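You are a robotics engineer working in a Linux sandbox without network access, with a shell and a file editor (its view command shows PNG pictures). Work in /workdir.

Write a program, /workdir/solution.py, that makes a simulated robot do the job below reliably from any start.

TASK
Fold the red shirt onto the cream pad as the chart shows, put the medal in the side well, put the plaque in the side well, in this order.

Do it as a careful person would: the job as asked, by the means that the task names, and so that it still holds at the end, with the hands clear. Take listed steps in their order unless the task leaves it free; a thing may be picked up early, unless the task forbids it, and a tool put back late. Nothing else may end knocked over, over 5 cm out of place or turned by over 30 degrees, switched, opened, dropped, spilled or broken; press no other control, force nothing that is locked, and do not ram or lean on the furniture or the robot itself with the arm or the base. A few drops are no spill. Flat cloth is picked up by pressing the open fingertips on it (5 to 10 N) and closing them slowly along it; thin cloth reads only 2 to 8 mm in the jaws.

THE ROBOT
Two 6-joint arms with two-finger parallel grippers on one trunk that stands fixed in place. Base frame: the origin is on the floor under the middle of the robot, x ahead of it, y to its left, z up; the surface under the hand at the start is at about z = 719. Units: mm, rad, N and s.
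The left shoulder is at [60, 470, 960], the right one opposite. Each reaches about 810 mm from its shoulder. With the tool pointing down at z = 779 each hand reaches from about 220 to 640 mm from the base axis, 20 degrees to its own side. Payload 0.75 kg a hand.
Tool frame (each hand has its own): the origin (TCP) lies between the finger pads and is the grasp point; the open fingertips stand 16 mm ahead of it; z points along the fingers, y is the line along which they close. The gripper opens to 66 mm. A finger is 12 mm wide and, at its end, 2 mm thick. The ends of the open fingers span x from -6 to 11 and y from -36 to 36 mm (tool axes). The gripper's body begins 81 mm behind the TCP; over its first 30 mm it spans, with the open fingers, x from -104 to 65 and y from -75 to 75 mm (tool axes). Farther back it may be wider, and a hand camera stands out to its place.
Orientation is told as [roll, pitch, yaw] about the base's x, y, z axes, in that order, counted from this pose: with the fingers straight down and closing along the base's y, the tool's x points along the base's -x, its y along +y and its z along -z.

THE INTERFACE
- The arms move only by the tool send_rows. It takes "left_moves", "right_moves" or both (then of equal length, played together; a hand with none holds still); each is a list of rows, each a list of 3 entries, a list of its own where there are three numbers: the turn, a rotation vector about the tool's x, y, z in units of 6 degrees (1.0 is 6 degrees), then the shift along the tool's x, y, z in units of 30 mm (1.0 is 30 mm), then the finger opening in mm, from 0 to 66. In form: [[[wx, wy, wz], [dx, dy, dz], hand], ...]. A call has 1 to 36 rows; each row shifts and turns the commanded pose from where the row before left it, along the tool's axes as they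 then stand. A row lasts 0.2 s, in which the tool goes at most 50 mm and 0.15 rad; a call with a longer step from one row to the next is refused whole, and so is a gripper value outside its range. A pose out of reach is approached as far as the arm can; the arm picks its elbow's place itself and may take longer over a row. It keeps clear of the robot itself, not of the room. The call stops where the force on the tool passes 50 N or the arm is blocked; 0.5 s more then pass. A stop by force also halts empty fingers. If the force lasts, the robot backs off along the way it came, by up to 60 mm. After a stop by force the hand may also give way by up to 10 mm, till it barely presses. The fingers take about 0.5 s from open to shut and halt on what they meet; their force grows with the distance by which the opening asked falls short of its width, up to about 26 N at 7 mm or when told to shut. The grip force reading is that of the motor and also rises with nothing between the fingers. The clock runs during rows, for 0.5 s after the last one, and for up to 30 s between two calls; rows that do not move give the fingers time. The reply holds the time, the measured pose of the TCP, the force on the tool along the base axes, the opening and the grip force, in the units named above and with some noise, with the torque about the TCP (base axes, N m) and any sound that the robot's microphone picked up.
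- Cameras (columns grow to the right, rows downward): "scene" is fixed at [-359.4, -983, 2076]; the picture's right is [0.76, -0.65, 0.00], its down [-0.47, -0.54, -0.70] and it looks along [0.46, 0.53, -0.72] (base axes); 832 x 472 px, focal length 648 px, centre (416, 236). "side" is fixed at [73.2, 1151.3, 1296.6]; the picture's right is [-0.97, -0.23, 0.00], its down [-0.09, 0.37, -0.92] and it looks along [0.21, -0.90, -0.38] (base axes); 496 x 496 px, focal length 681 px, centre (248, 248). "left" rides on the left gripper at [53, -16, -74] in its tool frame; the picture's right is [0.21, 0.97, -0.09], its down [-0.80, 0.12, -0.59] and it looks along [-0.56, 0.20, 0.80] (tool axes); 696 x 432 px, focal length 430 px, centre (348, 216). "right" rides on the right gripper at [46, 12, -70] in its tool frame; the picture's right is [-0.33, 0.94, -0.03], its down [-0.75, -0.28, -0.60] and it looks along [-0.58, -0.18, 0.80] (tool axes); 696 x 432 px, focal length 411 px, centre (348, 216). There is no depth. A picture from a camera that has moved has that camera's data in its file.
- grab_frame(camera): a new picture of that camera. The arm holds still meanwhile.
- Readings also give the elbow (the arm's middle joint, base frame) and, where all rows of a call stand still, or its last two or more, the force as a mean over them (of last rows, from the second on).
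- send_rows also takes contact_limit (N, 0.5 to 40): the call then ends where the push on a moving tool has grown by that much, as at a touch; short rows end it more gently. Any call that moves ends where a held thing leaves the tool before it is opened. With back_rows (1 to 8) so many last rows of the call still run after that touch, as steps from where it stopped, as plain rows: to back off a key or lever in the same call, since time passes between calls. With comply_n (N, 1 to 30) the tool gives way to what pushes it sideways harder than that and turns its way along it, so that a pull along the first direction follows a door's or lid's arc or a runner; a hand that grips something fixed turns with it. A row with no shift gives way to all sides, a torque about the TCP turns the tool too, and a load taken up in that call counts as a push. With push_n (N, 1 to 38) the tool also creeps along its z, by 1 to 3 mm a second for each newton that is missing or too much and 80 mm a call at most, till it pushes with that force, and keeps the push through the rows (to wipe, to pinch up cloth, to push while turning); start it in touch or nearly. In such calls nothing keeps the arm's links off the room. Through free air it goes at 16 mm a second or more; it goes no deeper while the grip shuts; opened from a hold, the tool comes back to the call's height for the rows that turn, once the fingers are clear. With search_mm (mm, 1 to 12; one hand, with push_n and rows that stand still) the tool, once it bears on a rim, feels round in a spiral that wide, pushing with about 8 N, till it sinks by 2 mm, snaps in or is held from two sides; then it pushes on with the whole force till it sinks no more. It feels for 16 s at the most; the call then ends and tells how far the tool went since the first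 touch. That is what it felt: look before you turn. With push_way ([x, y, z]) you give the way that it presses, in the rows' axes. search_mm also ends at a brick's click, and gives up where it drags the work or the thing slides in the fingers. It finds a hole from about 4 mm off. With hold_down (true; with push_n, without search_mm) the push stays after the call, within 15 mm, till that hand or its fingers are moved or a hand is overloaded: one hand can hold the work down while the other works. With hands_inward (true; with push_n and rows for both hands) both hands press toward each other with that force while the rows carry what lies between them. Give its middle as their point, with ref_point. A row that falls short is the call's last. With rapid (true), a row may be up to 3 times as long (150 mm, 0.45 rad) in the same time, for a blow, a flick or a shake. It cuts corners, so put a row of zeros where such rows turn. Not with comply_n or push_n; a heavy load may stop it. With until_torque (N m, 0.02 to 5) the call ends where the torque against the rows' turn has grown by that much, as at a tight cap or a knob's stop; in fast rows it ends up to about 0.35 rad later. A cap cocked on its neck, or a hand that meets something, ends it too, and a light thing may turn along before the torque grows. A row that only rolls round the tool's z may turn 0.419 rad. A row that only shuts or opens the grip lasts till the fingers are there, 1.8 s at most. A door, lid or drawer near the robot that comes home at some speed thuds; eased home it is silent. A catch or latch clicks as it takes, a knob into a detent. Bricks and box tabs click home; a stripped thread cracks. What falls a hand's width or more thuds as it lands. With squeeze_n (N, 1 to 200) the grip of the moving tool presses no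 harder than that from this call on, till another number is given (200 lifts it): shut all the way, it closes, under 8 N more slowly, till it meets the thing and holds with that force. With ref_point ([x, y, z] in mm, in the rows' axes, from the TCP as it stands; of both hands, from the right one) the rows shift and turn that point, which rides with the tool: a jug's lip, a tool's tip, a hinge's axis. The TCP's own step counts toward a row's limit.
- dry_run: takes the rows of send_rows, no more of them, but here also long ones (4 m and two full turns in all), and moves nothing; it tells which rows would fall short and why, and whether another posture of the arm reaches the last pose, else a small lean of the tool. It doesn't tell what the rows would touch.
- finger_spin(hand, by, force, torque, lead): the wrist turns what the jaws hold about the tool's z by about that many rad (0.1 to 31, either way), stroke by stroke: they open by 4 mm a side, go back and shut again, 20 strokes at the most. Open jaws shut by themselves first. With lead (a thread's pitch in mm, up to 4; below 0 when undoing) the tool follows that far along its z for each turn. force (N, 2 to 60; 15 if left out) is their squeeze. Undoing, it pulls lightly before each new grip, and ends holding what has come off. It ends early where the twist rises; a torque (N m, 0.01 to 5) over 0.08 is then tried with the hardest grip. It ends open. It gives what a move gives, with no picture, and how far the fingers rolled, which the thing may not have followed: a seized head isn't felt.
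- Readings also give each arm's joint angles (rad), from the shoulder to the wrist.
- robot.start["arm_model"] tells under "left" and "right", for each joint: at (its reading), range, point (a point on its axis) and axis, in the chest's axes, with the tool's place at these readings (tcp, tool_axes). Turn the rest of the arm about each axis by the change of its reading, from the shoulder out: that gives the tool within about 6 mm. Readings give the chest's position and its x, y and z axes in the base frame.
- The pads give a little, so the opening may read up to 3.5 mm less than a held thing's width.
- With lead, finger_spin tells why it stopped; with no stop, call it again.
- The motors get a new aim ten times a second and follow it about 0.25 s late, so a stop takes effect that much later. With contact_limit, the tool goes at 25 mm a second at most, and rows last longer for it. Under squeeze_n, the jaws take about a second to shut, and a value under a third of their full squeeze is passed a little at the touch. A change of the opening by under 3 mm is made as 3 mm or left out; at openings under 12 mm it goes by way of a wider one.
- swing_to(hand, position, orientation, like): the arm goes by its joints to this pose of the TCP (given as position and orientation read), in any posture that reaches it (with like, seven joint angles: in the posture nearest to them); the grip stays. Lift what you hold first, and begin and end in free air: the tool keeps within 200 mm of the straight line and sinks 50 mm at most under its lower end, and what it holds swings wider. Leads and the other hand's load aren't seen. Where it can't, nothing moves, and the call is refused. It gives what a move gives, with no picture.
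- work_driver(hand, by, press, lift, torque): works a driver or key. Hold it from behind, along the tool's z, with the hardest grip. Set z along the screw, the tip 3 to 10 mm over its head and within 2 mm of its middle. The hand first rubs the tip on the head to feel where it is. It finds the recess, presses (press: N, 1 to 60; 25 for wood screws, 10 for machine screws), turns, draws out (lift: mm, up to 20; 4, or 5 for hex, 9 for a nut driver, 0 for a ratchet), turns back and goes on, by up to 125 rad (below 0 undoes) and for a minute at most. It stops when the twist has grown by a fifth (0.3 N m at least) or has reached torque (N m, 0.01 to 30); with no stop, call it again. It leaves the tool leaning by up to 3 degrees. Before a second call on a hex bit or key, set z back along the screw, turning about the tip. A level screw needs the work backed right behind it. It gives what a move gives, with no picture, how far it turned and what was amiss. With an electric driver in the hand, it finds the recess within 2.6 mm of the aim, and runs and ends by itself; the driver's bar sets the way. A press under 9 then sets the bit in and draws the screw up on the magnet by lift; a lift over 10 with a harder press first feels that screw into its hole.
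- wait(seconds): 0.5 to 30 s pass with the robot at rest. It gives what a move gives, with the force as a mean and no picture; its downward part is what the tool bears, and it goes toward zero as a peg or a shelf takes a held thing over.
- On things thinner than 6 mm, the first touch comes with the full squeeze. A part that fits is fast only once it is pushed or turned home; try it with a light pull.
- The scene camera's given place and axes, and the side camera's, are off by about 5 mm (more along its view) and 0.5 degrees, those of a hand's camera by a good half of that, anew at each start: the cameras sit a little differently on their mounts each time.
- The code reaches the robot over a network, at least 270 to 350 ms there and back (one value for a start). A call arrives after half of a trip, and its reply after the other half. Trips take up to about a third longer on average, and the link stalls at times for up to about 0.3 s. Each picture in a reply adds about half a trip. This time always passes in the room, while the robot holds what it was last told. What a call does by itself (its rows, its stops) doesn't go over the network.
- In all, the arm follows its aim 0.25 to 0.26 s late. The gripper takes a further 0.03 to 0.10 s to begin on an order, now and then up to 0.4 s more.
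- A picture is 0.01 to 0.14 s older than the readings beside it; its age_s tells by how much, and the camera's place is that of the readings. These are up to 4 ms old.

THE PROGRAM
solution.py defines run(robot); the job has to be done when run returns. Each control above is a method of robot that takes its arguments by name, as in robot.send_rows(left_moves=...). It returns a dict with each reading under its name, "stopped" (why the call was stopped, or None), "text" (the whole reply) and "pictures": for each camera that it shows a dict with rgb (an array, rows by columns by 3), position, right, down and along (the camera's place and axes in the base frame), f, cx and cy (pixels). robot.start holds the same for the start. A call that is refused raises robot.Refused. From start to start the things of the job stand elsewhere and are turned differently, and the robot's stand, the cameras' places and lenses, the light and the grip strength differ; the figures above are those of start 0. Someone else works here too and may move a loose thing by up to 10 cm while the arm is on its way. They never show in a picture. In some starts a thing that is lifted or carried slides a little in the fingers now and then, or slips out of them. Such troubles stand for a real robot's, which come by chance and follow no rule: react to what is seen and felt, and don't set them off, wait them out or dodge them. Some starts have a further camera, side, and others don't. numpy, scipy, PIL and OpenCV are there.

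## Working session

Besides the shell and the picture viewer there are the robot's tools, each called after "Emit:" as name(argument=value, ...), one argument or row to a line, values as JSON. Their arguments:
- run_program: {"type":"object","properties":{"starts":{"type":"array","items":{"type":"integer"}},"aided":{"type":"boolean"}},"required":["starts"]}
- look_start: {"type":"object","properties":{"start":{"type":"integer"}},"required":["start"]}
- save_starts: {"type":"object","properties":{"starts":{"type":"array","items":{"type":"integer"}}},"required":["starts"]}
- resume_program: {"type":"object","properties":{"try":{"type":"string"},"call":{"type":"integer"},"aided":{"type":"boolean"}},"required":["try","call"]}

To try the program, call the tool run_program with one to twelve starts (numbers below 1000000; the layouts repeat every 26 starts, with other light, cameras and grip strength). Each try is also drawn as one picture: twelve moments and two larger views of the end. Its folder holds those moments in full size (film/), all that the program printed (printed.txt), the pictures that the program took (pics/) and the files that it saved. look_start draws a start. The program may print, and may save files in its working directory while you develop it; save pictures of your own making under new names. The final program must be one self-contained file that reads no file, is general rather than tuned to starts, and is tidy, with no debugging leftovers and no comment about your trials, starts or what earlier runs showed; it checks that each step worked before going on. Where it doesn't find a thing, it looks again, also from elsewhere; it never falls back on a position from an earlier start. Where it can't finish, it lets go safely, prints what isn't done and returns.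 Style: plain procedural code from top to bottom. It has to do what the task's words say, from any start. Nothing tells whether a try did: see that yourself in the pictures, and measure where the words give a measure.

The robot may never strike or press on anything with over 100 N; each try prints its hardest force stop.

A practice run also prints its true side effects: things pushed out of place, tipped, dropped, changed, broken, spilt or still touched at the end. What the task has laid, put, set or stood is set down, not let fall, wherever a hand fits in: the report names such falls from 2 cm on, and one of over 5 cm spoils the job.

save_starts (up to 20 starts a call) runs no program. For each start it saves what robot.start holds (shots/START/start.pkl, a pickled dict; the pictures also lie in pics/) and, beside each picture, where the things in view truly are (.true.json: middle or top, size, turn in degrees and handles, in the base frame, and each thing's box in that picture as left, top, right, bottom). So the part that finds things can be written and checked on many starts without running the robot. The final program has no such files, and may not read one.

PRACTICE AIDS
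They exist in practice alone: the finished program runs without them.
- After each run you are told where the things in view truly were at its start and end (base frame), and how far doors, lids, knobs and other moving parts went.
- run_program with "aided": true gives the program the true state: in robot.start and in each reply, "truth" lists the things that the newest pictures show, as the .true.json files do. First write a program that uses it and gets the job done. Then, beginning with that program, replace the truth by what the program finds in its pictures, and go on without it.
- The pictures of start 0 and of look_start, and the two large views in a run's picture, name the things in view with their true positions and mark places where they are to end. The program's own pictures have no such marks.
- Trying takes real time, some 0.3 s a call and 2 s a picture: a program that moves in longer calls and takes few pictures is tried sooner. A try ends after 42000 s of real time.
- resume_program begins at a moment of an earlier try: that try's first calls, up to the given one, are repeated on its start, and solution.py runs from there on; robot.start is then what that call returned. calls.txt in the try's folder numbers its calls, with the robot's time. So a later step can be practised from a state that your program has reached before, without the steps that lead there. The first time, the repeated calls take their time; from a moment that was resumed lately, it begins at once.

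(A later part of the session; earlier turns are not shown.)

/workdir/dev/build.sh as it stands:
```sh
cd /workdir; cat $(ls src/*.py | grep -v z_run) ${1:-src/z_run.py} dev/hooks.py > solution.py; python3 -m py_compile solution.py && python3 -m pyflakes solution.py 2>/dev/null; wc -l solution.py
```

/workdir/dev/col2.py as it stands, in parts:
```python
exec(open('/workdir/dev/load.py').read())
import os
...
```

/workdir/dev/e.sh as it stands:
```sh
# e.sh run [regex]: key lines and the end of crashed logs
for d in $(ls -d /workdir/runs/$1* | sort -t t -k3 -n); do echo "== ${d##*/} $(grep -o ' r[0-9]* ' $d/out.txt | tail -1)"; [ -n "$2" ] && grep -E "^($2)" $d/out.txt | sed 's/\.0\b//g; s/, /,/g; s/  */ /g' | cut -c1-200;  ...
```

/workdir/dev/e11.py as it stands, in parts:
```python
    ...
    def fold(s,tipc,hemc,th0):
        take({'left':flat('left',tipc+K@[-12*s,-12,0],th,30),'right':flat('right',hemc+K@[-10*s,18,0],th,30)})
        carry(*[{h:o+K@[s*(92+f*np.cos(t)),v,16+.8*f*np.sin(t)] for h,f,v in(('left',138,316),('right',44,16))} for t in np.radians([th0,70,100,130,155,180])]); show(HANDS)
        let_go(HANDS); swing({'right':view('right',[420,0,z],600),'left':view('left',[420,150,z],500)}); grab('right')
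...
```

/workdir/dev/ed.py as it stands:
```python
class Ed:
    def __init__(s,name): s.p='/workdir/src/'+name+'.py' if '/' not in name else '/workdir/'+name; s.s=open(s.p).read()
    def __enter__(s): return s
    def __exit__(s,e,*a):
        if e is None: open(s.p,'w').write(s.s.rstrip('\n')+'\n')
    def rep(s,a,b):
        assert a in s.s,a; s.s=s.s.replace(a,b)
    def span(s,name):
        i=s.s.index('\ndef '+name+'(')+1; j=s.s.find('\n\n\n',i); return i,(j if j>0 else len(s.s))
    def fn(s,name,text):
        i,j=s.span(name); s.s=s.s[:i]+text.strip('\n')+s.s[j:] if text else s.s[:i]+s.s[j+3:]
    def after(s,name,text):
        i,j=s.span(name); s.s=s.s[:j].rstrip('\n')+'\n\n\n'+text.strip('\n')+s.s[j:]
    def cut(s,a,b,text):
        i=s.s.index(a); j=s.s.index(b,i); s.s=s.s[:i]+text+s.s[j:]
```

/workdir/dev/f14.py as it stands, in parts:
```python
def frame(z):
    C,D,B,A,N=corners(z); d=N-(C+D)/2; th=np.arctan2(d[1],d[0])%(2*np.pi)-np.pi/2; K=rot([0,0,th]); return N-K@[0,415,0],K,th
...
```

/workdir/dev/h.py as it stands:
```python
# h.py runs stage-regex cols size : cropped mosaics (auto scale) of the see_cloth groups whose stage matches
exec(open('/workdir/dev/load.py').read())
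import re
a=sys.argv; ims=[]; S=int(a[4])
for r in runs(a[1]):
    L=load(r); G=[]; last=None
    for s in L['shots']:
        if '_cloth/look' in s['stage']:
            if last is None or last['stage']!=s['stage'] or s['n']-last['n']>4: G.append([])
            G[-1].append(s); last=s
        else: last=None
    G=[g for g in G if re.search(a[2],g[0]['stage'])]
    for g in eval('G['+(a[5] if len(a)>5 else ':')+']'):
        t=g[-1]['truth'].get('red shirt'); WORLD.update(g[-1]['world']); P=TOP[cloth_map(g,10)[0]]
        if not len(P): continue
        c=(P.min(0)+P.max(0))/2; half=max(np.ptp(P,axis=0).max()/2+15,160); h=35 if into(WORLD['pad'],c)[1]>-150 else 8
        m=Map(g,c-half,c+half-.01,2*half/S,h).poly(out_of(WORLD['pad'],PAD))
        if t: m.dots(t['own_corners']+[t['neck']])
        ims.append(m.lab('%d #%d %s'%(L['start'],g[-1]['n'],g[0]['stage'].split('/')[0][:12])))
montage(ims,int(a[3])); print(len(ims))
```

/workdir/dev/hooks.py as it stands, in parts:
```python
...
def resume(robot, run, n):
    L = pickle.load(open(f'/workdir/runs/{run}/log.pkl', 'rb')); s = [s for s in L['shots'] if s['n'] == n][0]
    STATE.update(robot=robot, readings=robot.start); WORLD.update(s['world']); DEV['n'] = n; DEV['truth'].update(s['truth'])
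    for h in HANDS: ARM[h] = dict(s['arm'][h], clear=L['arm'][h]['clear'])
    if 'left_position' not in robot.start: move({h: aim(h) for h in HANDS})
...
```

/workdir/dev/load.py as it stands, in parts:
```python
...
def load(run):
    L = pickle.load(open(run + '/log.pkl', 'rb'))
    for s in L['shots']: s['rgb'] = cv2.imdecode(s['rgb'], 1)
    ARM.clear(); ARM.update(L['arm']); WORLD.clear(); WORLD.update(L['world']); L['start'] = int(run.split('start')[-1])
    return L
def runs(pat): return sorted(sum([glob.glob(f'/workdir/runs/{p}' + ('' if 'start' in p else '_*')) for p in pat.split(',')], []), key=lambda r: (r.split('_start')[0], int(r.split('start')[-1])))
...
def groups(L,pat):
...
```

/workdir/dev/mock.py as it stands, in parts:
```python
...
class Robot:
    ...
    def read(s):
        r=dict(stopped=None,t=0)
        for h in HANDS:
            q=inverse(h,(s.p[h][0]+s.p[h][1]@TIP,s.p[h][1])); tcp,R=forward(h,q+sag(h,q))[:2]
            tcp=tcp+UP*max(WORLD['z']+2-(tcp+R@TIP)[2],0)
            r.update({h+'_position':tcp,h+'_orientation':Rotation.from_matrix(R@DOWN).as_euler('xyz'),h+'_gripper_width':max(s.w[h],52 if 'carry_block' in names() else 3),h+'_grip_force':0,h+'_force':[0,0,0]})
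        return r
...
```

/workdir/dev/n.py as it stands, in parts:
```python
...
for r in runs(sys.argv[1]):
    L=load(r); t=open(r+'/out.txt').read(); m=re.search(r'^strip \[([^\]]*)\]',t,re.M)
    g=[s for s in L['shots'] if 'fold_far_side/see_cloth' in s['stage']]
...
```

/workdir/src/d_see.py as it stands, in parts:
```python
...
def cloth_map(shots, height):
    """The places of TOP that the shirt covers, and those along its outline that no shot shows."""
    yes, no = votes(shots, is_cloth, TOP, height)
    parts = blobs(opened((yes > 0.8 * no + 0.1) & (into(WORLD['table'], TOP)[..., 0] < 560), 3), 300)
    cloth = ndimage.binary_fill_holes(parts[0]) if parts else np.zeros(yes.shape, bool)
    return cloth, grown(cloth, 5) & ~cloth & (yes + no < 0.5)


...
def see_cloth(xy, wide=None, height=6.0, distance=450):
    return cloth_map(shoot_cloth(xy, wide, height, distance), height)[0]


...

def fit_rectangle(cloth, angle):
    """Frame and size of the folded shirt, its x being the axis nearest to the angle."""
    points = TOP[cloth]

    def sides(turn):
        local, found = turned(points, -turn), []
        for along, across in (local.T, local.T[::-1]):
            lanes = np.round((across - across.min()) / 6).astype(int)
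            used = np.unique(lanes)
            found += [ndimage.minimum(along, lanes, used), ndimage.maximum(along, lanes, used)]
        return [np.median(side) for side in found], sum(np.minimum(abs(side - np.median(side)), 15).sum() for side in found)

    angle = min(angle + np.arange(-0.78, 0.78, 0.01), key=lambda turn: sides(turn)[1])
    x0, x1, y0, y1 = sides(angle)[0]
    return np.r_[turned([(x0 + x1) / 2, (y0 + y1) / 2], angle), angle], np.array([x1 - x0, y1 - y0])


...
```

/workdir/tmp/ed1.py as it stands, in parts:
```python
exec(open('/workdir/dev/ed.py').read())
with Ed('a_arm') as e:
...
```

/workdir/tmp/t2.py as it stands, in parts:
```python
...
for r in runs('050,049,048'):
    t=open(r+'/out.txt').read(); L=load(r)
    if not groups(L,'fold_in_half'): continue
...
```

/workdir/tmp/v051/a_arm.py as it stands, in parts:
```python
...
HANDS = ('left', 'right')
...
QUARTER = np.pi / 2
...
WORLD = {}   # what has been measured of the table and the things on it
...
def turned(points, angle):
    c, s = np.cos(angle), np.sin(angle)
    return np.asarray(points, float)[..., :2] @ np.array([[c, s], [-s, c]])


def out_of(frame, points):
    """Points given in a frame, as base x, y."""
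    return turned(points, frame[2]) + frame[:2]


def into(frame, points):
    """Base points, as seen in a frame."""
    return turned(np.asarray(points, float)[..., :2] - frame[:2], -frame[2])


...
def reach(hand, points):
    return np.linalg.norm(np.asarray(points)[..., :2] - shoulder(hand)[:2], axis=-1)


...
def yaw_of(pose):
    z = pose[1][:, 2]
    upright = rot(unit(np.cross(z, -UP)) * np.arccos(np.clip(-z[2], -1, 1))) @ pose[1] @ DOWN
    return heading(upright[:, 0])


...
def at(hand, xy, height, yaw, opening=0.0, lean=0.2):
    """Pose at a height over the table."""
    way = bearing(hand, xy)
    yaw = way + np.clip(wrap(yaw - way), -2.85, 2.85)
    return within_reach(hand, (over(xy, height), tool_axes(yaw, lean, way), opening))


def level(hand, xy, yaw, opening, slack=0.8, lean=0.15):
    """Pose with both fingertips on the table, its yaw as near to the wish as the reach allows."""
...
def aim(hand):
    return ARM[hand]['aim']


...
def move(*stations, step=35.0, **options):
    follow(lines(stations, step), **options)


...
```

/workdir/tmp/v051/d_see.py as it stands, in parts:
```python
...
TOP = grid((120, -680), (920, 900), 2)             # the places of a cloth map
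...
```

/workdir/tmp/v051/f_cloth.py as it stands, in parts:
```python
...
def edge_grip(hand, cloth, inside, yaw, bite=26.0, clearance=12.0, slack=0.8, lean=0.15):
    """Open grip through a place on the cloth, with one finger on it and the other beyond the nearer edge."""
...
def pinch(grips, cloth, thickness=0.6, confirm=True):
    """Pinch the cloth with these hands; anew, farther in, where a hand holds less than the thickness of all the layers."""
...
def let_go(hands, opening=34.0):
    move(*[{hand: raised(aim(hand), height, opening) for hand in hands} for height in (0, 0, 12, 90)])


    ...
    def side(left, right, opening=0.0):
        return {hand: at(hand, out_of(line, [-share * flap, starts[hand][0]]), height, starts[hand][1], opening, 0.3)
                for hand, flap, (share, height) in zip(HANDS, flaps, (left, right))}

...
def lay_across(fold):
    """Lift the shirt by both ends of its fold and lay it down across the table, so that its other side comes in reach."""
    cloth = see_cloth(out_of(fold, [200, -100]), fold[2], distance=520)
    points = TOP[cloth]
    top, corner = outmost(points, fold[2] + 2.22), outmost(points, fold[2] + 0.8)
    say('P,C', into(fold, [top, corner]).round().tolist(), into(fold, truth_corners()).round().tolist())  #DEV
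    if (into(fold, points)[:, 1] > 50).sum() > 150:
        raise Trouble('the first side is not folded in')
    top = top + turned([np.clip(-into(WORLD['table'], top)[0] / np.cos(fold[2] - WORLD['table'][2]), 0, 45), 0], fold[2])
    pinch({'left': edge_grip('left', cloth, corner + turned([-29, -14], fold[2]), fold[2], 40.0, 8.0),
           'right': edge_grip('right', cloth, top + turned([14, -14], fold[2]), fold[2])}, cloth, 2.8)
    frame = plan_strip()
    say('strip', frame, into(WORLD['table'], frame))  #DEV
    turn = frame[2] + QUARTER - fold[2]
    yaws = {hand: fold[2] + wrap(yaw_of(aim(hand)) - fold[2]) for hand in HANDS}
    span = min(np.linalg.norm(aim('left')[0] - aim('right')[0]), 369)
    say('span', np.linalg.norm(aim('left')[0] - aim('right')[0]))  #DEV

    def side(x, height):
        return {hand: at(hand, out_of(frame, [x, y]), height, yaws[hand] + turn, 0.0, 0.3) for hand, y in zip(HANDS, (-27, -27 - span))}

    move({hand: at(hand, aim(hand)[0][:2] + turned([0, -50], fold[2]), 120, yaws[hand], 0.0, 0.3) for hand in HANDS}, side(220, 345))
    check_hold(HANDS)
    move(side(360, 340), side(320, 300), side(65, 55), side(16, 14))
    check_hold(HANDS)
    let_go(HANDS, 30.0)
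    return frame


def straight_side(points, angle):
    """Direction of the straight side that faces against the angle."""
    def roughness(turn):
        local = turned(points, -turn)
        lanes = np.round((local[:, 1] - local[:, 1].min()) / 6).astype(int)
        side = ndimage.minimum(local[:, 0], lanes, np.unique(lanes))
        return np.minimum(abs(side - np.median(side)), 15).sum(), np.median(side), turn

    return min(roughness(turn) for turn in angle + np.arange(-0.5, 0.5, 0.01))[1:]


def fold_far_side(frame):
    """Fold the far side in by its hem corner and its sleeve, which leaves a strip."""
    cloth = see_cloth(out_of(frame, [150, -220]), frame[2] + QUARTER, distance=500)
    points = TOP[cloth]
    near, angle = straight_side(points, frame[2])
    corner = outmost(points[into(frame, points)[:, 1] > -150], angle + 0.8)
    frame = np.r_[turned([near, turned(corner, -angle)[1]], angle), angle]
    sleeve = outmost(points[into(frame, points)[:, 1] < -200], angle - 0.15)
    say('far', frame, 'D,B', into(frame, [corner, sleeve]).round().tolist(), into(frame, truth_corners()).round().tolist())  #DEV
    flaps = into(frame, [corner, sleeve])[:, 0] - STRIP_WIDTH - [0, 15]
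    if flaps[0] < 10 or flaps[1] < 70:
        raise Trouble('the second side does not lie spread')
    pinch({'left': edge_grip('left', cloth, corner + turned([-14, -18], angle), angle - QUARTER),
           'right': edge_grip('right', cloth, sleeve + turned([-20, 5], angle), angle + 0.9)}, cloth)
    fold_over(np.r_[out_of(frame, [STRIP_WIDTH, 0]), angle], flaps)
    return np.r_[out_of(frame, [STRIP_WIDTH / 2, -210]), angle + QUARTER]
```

View /workdir/tmp/m.png

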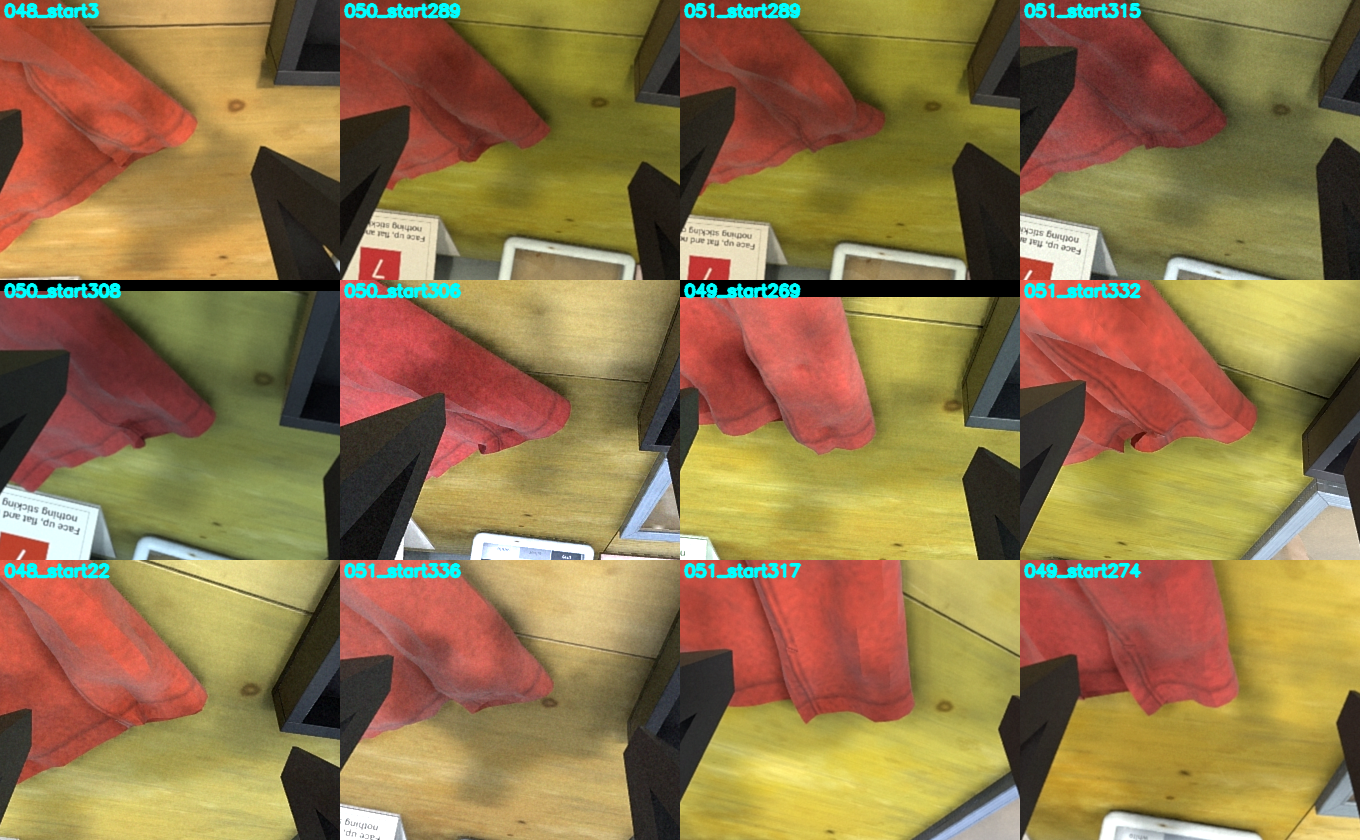

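```bash
cd /workdir && cat > tmp/t.py <<'EOF'
exec(open('/workdir/dev/load.py').read())
import re
for r in runs(sys.argv[1]):
    T=open(r+'/out.txt').read()
    m=re.search(r'D,B \[\[([\d.]+)',T)
    if not m: continue
    L=load(r); g=groups(L,'fold_far')[-1]; WORLD.update(g[-1]['world'])
    fr=np.array([float(v) for v in re.search(r'strip \[([^\]]*)\]',T).group(1).split()])
    P=into(fr,TOP[cloth_map(g,6)[0]]); e=[P[abs(P[:,1]-y)<6,0].min(initial=999) for y in (-30,-110,-200,-290,-370)]
    sp=re.search(r'span ([\d.]+)',T)
    pc=eval(re.search(r'P,C (.*)',T).group(1).replace(']] [[',']],[['))
    pos=lambda h,l:np.array([float(v) for v in re.search(r'\| %s \[([^\]]*)\]'%h,l).group(1).split()])
    pl=[l for l in T.split('\n') if 'lay_across/pinch |' in l]; mv=[l for l in T.split('\n') if 'lay_across/move |' in l]
    d0=np.linalg.norm(pos('l',[l for l in pl if '| l' in l][-1])-pos('r',[l for l in pl if '| r' in l][-1]))
    print(r.split('start')[-1].rjust(3),'true %d'%d0,[int(np.linalg.norm(pos('l',l)-pos('r',l))) for l in mv],'span',sp and int(float(sp.group(1))),'belly %d'%(e[2]-(e[0]+e[4])/2),np.array(e).astype(int),'D',m.group(1),'P',pc[0][0],'C',pc[0][1],'N',pc[1][4])
EOF
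python3 tmp/t.py 048,049,050,051 | sort -k3 -n
```

```text
321 true 339 [332, 332] span 341 belly 15 [-7  2 10  0 -1] D 221.0 P [24.0, 6.0] C [422.0, 16.0] N [3.0, -79.0]
 10 true 349 [350, 354] span 354 belly 12 [-19  -2   5   8   6] D 225.0 P [15.0, 10.0] C [403.0, -6.0] N [-11.0, -91.0]
 17 true 349 [350, 348] span 350 belly 6 [-4 -2  2  1 -4] D 241.0 P [18.0, 9.0] C [408.0, 7.0] N [-4.0, -98.0]
276 true 349 [345, 350] span 351 belly 5 [-14  -6  -2  -4  -2] D 245.0 P [16.0, 4.0] C [412.0, 9.0] N [-13.0, -89.0]
289 true 349 [352, 356] span 359 belly 1 [-15 -16  -8  -8  -5] D 250.0 P [15.0, -7.0] C [419.0, 6.0] N [10.0, -81.0]
 24 true 350 [351, 354] span 358 belly 6 [-12  -7   0   0   1] D 239.0 P [34.0, 5.0] C [415.0, -5.0] N [5.0, -87.0]
 17 true 351 [351, 351] span 351 belly 8 [-15  -4   3   4   4] D 243.0 P [16.0, 4.0] C [408.0, 1.0] N [3.0, -100.0]
273 true 354 [348, 351] span 353 belly 17 [-7  6 16  8  3] D 226.0 P [21.0, 7.0] C [405.0, 7.0] N [-9.0, -84.0]
262 true 356 [350, 352] span 354 belly 6 [-10  -5  -1  -3  -5] D 226.0 P [3.0, 7.0] C [411.0, 1.0] N [-9.0, -84.0]
266 true 358 [354, 360] span 360 belly 3 [-7 -7 -3  0 -7] D 236.0 P [22.0, 8.0] C [396.0, -8.0] N [-10.0, -62.0]
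274 true 360 [355, 358] span 359 belly 14 [-7  5 14 13  5] D 222.0 P [23.0, 1.0] C [412.0, 1.0] N [4.0, -105.0]
303 true 360 [359, 358] span 360 belly 8 [-8 -1  0 -2 -6] D 213.0 P [20.0, 8.0] C [409.0, -7.0] N [5.0, -78.0]
296 true 361 [355, 356] span 359 belly 7 [-1  3  4 -1 -4] D 225.0 P [15.0, 2.0] C [412.0, 9.0] N [-2.0, -87.0]
317 true 361 [357, 359] span 362 belly 5 [-8 -5  0 -1 -2] D 220.0 P [18.0, 11.0] C [424.0, 6.0] N [-1.0, -73.0]
  8 true 362 [357, 363] span 360 belly 10 [-9 -1  3  3 -5] D 239.0 P [9.0, 3.0] C [412.0, 4.0] N [-9.0, -84.0]
269 true 362 [356, 356] span 364 belly 6 [-26 -18  -6  -3   0] D 242.0 P [17.0, -1.0] C [413.0, 8.0] N [-5.0, -91.0]
309 true 362 [362, 362] span 363 belly 13 [-1  2 10  4 -3] D 230.0 P [13.0, 6.0] C [417.0, 5.0] N [6.0, -77.0]
315 true 362 [364, 368] span 368 belly 1 [-8 -5 -4 -1 -4] D 299.0 P [16.0, -2.0] C [429.0, 7.0] N [15.0, -83.0]
271 true 363 [359, 362] span 363 belly 14 [ 0  7 12  5 -3] D 226.0 P [22.0, 6.0] C [413.0, -6.0] N [-10.0, -98.0]
275 true 364 [359, 361] span 365 belly 18 [-8  2 14  9 -1] D 235.0 P [22.0, -8.0] C [413.0, -4.0] N [2.0, -95.0]
278 true 364 [361, 363] span 364 belly 2 [-6 -5 -2 -1 -1] D 223.0 P [22.0, 3.0] C [428.0, 1.0] N [3.0, -86.0]
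331 true 364 [357, 358] span 362 belly 5 [-12  -2  -2   0  -2] D 209.0 P [15.0, 3.0] C [414.0, -12.0] N [8.0, -77.0]
336 true 364 [364, 367] span 369 belly 2 [-8 -6 -4 -5 -5] D 222.0 P [20.0, 1.0] C [427.0, 2.0] N [4.0, -78.0]
264 true 367 [363, 367] span 366 belly 4 [2 5 5 5 1] D 237.0 P [23.0, 11.0] C [415.0, 3.0] N [-4.0, -80.0]
  3 true 368 [367, 373] span 377 belly -1 [-14 -17 -14 -16 -12] D 305.0 P [14.0, -8.0] C [419.0, 6.0] N [19.0, -87.0]
  7 true 370 [370, 371] span 369 belly 3 [-1  0  3  4  1] D 236.0 P [13.0, 2.0] C [411.0, 2.0] N [-6.0, -89.0]
 12 true 370 [366, 367] span 369 belly 8 [-12  -4   0  -2  -4] D 234.0 P [12.0, 3.0] C [411.0, -5.0] N [-7.0, -86.0]
319 true 371 [363, 366] span 372 belly 11 [ 0  5 10  8 -1] D 217.0 P [13.0, 6.0] C [420.0, 3.0] N [-1.0, -77.0]
  0 true 372 [365, 369] span 371 belly 8 [-2  2  8  7  0] D 243.0 P [13.0, 2.0] C [410.0, 6.0] N [-13.0, -87.0]
  1 true 372 [369, 371] span 372 belly 6 [-8 -4  0  0 -4] D 228.0 P [19.0, 5.0] C [418.0, -1.0] N [-7.0, -92.0]
305 true 374 [368, 370] span 373 belly 8 [-10  -5   0  -5  -8] D 228.0 P [11.0, 4.0] C [411.0, 1.0] N [4.0, -84.0]
311 true 374 [370, 374] span 375 belly 8 [-15  -5   0  -1   0] D 232.0 P [26.0, -1.0] C [429.0, -4.0] N [9.0, -83.0]
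  5 true 375 [373, 374] span 377 belly 9 [-9 -1  1 -2 -6] D 220.0 P [13.0, 4.0] C [417.0, 3.0] N [-7.0, -83.0]
 20 true 377 [369, 370] span 387 belly 15 [-8  0  6  7 -8] D 246.0 P [0.0, -17.0] C [414.0, 9.0] N [-5.0, -78.0]
289 true 378 [369, 375] span 386 belly 25 [-4  9 25 20  4] D 289.0 P [15.0, -12.0] C [429.0, -2.0] N [17.0, -79.0]
307 true 378 [379, 377] span 377 belly 9 [-11  -6   1   0  -5] D 224.0 P [29.0, 4.0] C [430.0, -11.0] N [12.0, -76.0]
310 true 381 [371, 374] span 386 belly 12 [-3  5  8  4 -5] D 220.0 P [22.0, 3.0] C [432.0, 14.0] N [6.0, -75.0]
332 true 382 [367, 366] span 389 belly 43 [-4 23 38 24 -3] D 236.0 P [4.0, -14.0] C [436.0, 8.0] N [0.0, -75.0]
 22 true 383 [376, 378] span 387 belly 8 [-12  -5   0  -2  -4] D 231.0 P [16.0, 1.0] C [426.0, -2.0] N [3.0, -90.0]
308 true 390 [374, 377] span 399 belly 7 [-9 -4  2  0  0] D 224.0 P [14.0, -6.0] C [437.0, -4.0] N [6.0, -77.0]
306 true 395 [370, 373] span 410 belly 15 [-5 -1 10  6 -4] D 229.0 P [14.0, -6.0] C [438.0, 2.0] N [-2.0, -74.0]
```

```bash
cd /workdir && grep -n "^ *10[456]\b" runs/050_start289/calls.txt | cut -c1-150; grep "^#10[3-9]" runs/050_start289/out.txt | cut -c1-170
cat > tmp/e.py <<'EOF'
exec(open('/workdir/dev/ed.py').read())
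with Ed('f_cloth') as e:
    e.rep("span = min(np.linalg.norm(aim('left')[0] - aim('right')[0]), 369)","span = min(np.linalg.norm(aim('left')[0] - aim('right')[0]) + 3, 378)")
    e.rep("pinch({'left': edge_grip('left', cloth, corner + turned([-29, -14], fold[2]), fold[2], 40.0, 8.0),","pinch({'left': hem_grip(cloth, corner, fold),")
    e.fn('straight_side','')
    e.rep("""    near, angle = straight_side(points, frame[2])
""","""    angle = max(frame[2] + np.arange(-0.5, 0.5, 0.01), key=lambda turn: turned(points - points.mean(0), -turn)[:, 0].min())
    near = np.median(profile(turned(points, -angle))[0])
""")
with Ed('d_see') as e:
    e.fn('fit_rectangle','''
def profile(points):
    """The least and the greatest x of the points, lane by lane."""
    lanes = np.round((points[:, 1] - points[:, 1].min()) / 6).astype(int)
    return [extreme(points[:, 0], lanes, np.unique(lanes)) for extreme in (ndimage.minimum, ndimage.maximum)]


def fit_rectangle(cloth, angle):
    """Frame and size of the folded shirt, its x being the axis nearest to the angle."""
    points = TOP[cloth]

    def sides(turn):
        local = turned(points, -turn)
        found = profile(local) + profile(local[:, ::-1])
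        return [np.median(side) for side in found], sum(np.minimum(abs(side - np.median(side)), 15).sum() for side in found)

    angle = min(angle + np.arange(-0.78, 0.78, 0.01), key=lambda turn: sides(turn)[1])
    x0, x1, y0, y1 = sides(angle)[0]
    return np.r_[turned([(x0 + x1) / 2, (y0 + y1) / 2], angle), angle], np.array([x1 - x0, y1 - y0])
''')
EOF
python3 tmp/e.py
cat > tmp/t.py <<'EOF'
exec(open('/workdir/dev/load.py').read())
L=load('runs/050_start289')
for xy,yaw in (((560,45),.7),((591,51),.7),((626,104),.65),((614,115),.65),((650,175),.5),((603,133),.42)):
    print(xy,int(reach('left',np.array(xy))),[(round(yaw_of(p)-yaw,2),round(np.arccos(-p[1][2,2]),2)) for p in [level('left',np.array(xy),yaw,48,s) for s in (.8,.5,.35,.2)]])
EOF
python3 tmp/t.py | sed 's/np.float64//g'
```

```text
104:104 201.0 s send_rows
105:105 201.4 s grab_frame
106:106 205.5 s send_rows
#103 shot 33 right lay_across/see_cloth/shoot_cloth/look S [[599,17,758],[715,-97,737],[528,-385,738],[427,-252,743],[305,-255,732]] top 759
#104 t201 r766 lay_across/see_cloth/shoot_cloth/look/swing | r [ 553 -134  403] e[ 2 -1  0] F[1 0 1] w66.0 
#105 shot 34 right lay_across/see_cloth/shoot_cloth/look S [[599,17,758],[715,-97,737],[528,-385,738],[427,-252,743],[305,-255,732]] top 759
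#106 t206 r770 lay_across/pinch/swing | l [440  59 113] e[-2 -1 -2] F[-2  4  1] w66.0 | r [ 230 -222  116] e[0 0 1] F[1 2 0] w66.0 
#107 shot 35 left lay_across/pinch/cloth_shift S [[599,17,758],[715,-97,737],[528,-385,738],[427,-252,743],[305,-255,732]] top 759
#108 shot 36 right lay_across/pinch/cloth_shift S [[599,17,758],[715,-97,737],[528,-385,738],[427,-252,743],[305,-255,732]] top 759
#109 t209 r776 lay_across/pinch/touch_down/move | l [569  55  23] e[-1  4 -5] F[-4  4  1] w48.1 | r [ 271 -197   28] e[-3 -1  0] F[0 0 1] w38.0 
(560, 45) 656 [((-0.8), (0.48)), ((-0.6), (0.72)), ((-0.6), (0.72)), ((-0.6), (0.72))]
(591, 51) 676 [((-0.8), (0.64)), ((-0.8), (0.64)), ((-0.8), (0.64)), ((-0.8), (0.64))]
(626, 104) 674 [((-0.8), (0.56)), ((-0.6), (0.68)), ((-0.6), (0.68)), ((-0.6), (0.68))]
(614, 115) 657 [((-0.7), (0.44)), ((-0.5), (0.6)), ((-0.5), (0.6)), ((-0.5), (0.6))]
(650, 175) 659 [((-0.5), (0.44)), ((-0.5), (0.44)), ((-0.3), (0.56)), ((-0.2), (0.68))]
(603, 133) 639 [((-0.4), (0.32)), ((-0.4), (0.32)), ((-0.3), (0.36)), ((-0.2), (0.4))]
```

```bash
cd /workdir && cat > tmp/main.py <<'EOF'


def hem_grip(cloth, corner, fold):
    return edge_grip('left', cloth, corner + turned([-22, -28], fold[2]), fold[2] - QUARTER, 46.0, 8.0)


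def run(robot):
    resume(robot, '050_start289', 105)
    frame = lay_across(np.array([225.0, -205.0, 0.72]))
    cloth = see_cloth(out_of(frame, [150, -220]), frame[2] + QUARTER, distance=500)
EOF
grep -E "^(pull|sleeve|P,C|lay1)" runs/050_start289/out.txt; python3 - <<'EOF'
import numpy as np
# fold frame from truth
A=np.array([[599,17],[715,-97],[528,-385],[427,-252],[305,-255]],float)
import re
T=open('/workdir/runs/050_start289/out.txt').read()
B=np.array(eval(re.search(r'P,C (.*)',T).group(1).replace(']] [[',']],[['))[1])
a=(A-A.mean(0))@[1,1j]; b=(B-B.mean(0))@[1,1j]; t=np.angle((a*b.conj()).sum()); print(A.mean(0)@[1,1j]-np.exp(1j*t)*(B.mean(0)@[1,1j]),t)
EOF
sh dev/build.sh tmp/main.py
```

```text
lay1 [563.28  58.65] [278.   -79.35   0.7 ] 12.093004346445525
sleeve [[-14.0, 4.0], [-110.0, -159.0], [303.0, -74.0]] [[308.0, -71.0], [311.0, -367.0], [-15.0, -459.0], [-10.0, -2.0], [-110.0, -223.0]]
pull 90.0 [ 82.   162.11]
P,C [[15.0, -12.0], [429.0, -2.0]] [[417.0, -57.0], [434.0, -219.0], [106.0, -321.0], [113.0, -155.0], [17.0, -79.0]]
(241.35505871382685-205.0331596903901j) 0.6915763719486804
1423 solution.py
```

```bash
cd /workdir && sed -i 's/225.0, -205.0, 0.72/241.4, -205.0, 0.692/' tmp/main.py && sh dev/build.sh tmp/main.py
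```

```text
1423 solution.py
```

Emit:
resume_program(
  try="050_start289",
  call=105,
  aided=true,
)

```text
start 289: the program ran to its end; ended at 240 s after 19 calls; force stops 0; side effects: none; picture: runs/052_start289/film.png
truly, at the start (base frame, mm): red shirt middle [361.0, -196.0, 749.0], its own corners (two of the hem, then the upper outer ends) [[306.0, -208.0, 730.0], [366.0, -191.0, 729.0], [379.0, -263.0, 729.0], [342.0, -74.0, 729.0]], the middle of its top edge [413.0, -171.0, 729.0], 22% lying open; medal middle [348.0, -421.0, 736.0], turned -106.0 degrees; side well top [385.0, 168.0, 733.0], turned -92.0 degrees; plaque middle [464.0, -389.0, 736.0], turned -51.0 degrees; shadow box middle [389.0, 278.0, 743.0], turned -92.0 degrees
truly, at the end (base frame, mm): red shirt middle [397.0, -169.0, 733.0], its own corners (two of the hem, then the upper outer ends) [[343.0, 42.0, 758.0], [488.0, 59.0, 740.0], [608.0, -272.0, 738.0], [444.0, -276.0, 736.0]], the middle of its top edge [365.0, -367.0, 729.0], 69% lying open; medal middle [290.0, -563.0, 736.0], turned -89.0 degrees; side well top [385.0, 168.0, 733.0], turned -92.0 degrees; plaque middle [399.0, -560.0, 736.0], turned -88.0 degrees; pad middle [391.0, 321.0, 741.0]; shadow box middle [389.0, 278.0, 743.0], turned -92.0 degrees; large picture frame middle [673.0, 390.0, 735.0], turned 94.0 degrees; grey frame glass middle [673.0, 390.0, 734.0], turned 94.0 degrees; spotted backing board middle [673.0, 390.0, 732.0], turned 94.0 degrees
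truly, parts that move: white frame strut turns from 0 (shut) to 38 (open) degrees: 38.4 at the start, 38.4 to 38.4 on the way, 38.4 at the end; spray bottle trigger turns from 0 (shut) to 20 (open) degrees: -0 at the start, -0 to -0 on the way, -0 at the end
```

```bash
cd /workdir; grep -E "pinch \||lay_across/move|^span" runs/052_start289/out.txt | cut -c1-170; python3 dev/h.py 052 '.' 2 420
```

```text
#115 t216 r524 lay_across/pinch | l [578  24  10] e[ 3 -7  8] F[0 0 3] w3.0 | r [ 280 -195    3] e[8 1 7] F[-2 -5 21] w3.5 
span 378.0382092793793
#116 t221 r558 lay_across/move | l [504  20 337] e[ 2 -4 -8] F[ 0  0 -3] w3.0 | r [ 512 -353  342] e[ 4  1 -3] F[-4  0 -2] w3.2 
#117 t226 r591 lay_across/move | l [301  17  19] e[ 3 -4  5] F[ 1 -1  2] w3.0 | r [ 306 -356   13] e[ 2  0 -1] F[0 0 1] w3.2 
2
```

View /workdir/tmp/m.png

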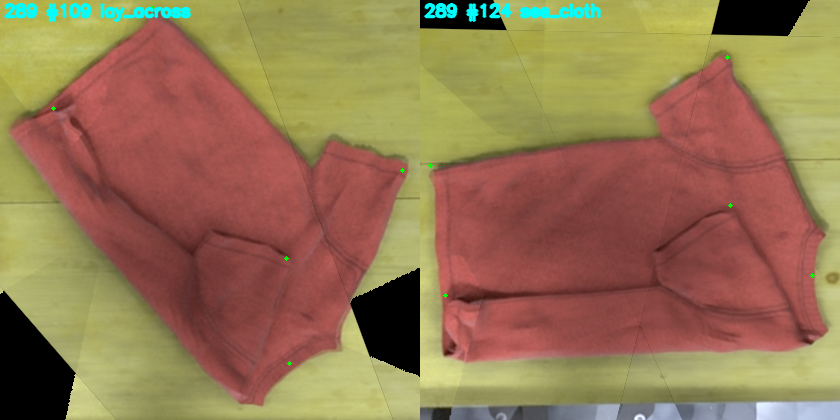

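```bash
cd /workdir && cat > tmp/e.py <<'EOF'
exec(open('/workdir/dev/ed.py').read())
with Ed('f_cloth') as e:
    e.rep("pinch({'left': hem_grip(cloth, corner, fold),","pinch({'left': edge_grip('left', cloth, corner + turned([-22, -28], fold[2]), fold[2] - QUARTER, 46.0, 8.0),")
    e.rep("""    def side(x, height):
        return {hand: at(hand, out_of(frame, [x, y]), height, yaws[hand] + turn, 0.0, 0.3) for hand, y in zip(HANDS, (-27, -27 - span))}
""","""    def side(x, height, opening=0.0, wipe=0.0):
        places = out_of(frame, [[x + 8, wipe - 27], [x, -27 - span]])
        return {hand: at(hand, xy, height, yaws[hand] + turn, opening, 0.3) for hand, xy in zip(HANDS, places)}
""")
    e.rep("""    let_go(HANDS, 30.0)
    return frame""","""    move(side(16, 14, 30.0), side(16, 14, 30.0), side(16, 11, 30.0, 15), side(16, 11, 30.0, 55), side(16, 100, 30.0, 55))
    return frame""")
EOF
python3 tmp/e.py; python3 dev/h.py 051_start336,051_start317,051_start319,051_start321,051_start315 'fold_in|bring|tow|centre' 5 290 ':5'; sh dev/e.sh 051 'half|hem |packet|held' | cut -c1-150 | grep -v "^#"
```

```text
25
== 051_start289  r 
half [488.2 -82.88 0.64] [423.29 155.46] [[212,26],[207,0],[-118,81],[-102,-69],[-205,-5]]
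hem 100 back -265 height 92.7698804932594 held [[-194,61],[-198,-68]] [[106,32],[101,7],[-101,42],[-153,-67],[-174,-17]]
packet [451.07 -63.29 -0.25] [199.55 167.77] [[100,40],[92,13],[-10,25],[15,-68],[105,-19]]
held [-86.59 64.7 ] start [ 10.62 -301.49]
== 051_start312  r 
== 051_start315  r 
half [488.79 -79.71 0.62] [430.82 157.16] [[231,32],[184,16],[-115,56],[-94,-66],[-211,-14]]
hem 100 back -260 height 98.92438391142419 held [[-183,64],[-209,-68]] [[137,30],[90,13],[-132,36],[-165,-67],[-161,-19]]
packet [447.35 -61.64 -0.34] [207.56 172.74] [[113,46],[67,21],[24,58],[-1,-68],[108,-21]]
held [-82.88 65.72] start [ 18.25 -296.84]
== 051_start317  r 
half [488.3 -42.41 0.82] [420.3 167.25] [[209,22],[197,-21],[-127,69],[-124,-14],[-214,-1]]
hem 65 back -295 height 88.44782312222003 held [[-183,80],[-200,-79]] [[77,28],[66,-15],[-138,43],[-182,-29],[-205,-6]]
packet [476.51 -21.25 -0.2 ] [199.38 181.55] [[99,36],[94,-17],[34,53],[15,-33],[94,-18]]
held [-81.5 77.41] start [ -13.39 -433.4 ]
== 051_start319  r 
half [501.22 -22.89 0.86] [424.94 168.43] [[215,19],[209,-20],[-116,58],[-133,-40],[-208,7]]
hem 40 back -305 height 106.98842622263189 held [[-188,86],[-195,-79]] [[58,12],[55,-25],[-170,2],[-194,-44],[-207,-1]]
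packet [392.81 -31.87 -0.35] [202.69 182.2 ] [[98,26],[98,-17],[-33,-26],[17,-52],[87,-13]]
held [-88.47 80.97] start [ 8.78 -548.78]
== 051_start321  r 
half [502.59 -39.2 0.8 ] [419.87 165.81] [[218,40],[203,-4],[-122,72],[-124,-39],[-209,-1]]
hem 50 back -309.2601388371112 height 85 held [[-178,83],[-201,-79]] [[67,27],[52,-16],[-194,55],[-211,-41],[-217,-5]]
packet [485.78 -36.09 0.1 ] [207.8 176.72] [[101,43],[93,-7],[13,69],[17,-37],[94,-7]]
held [-89.55 81.11] start [ -84.02 -369.6 ]
== 051_start331  r 
half [498.15 -25.03 0.89] [426.44 157.73] [[215,21],[218,-26],[-116,85],[-114,-33],[-208,-12]]
hem 40 back -290 height 143.922604483841 held [[-195,71],[-206,-71]] [[53,29],[59,-19],[-114,2],[-165,-38],[-195,-19]]
packet [474.7 -50.13 0.33] [204.7 166.11] [[100,35],[106,-15],[-35,-1],[25,-34],[107,-30]]
held [-85.6 72.22] start [ -48.61 -417.4 ]
== 051_start332  r 
half [469.88 -54.33 0.91] [386.97 169.56] [[178,129],[193,-78],[-129,45],[-95,-59],[-202,27]]
hem 80 back -245 height 89.06224014043529 held [[-161,81],[-187,-72]] [[111,105],[95,-102],[-136,31],[-164,-56],[-191,8]]
packet [462.46 -30.71 -0.14] [195.02 225.83] [[100,104],[84,-107],[20,16],[-30,-76],[96,-16]]
held [-71.14 67.54] start [ -77.23 -373.32]
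== 051_start334  r 
== 051_start336  r 
half [514.59 -18.96 0.8 ] [424.6 169.15] [[219,31],[188,-45],[-131,59],[-105,-13],[-211,8]]
hem 30 back -330 height 95.08202131969664 held [[-189,80],[-199,-77]] [[43,37],[15,-39],[-188,5],[-228,-21],[-237,-0]]
packet [470.57 -25.48 0.09] [197.23 195.36] [[103,56],[82,-32],[-31,-12],[-3,-30],[91,-14]]
held [-90.36 81.4 ] start [-171.1 -424.49]
```

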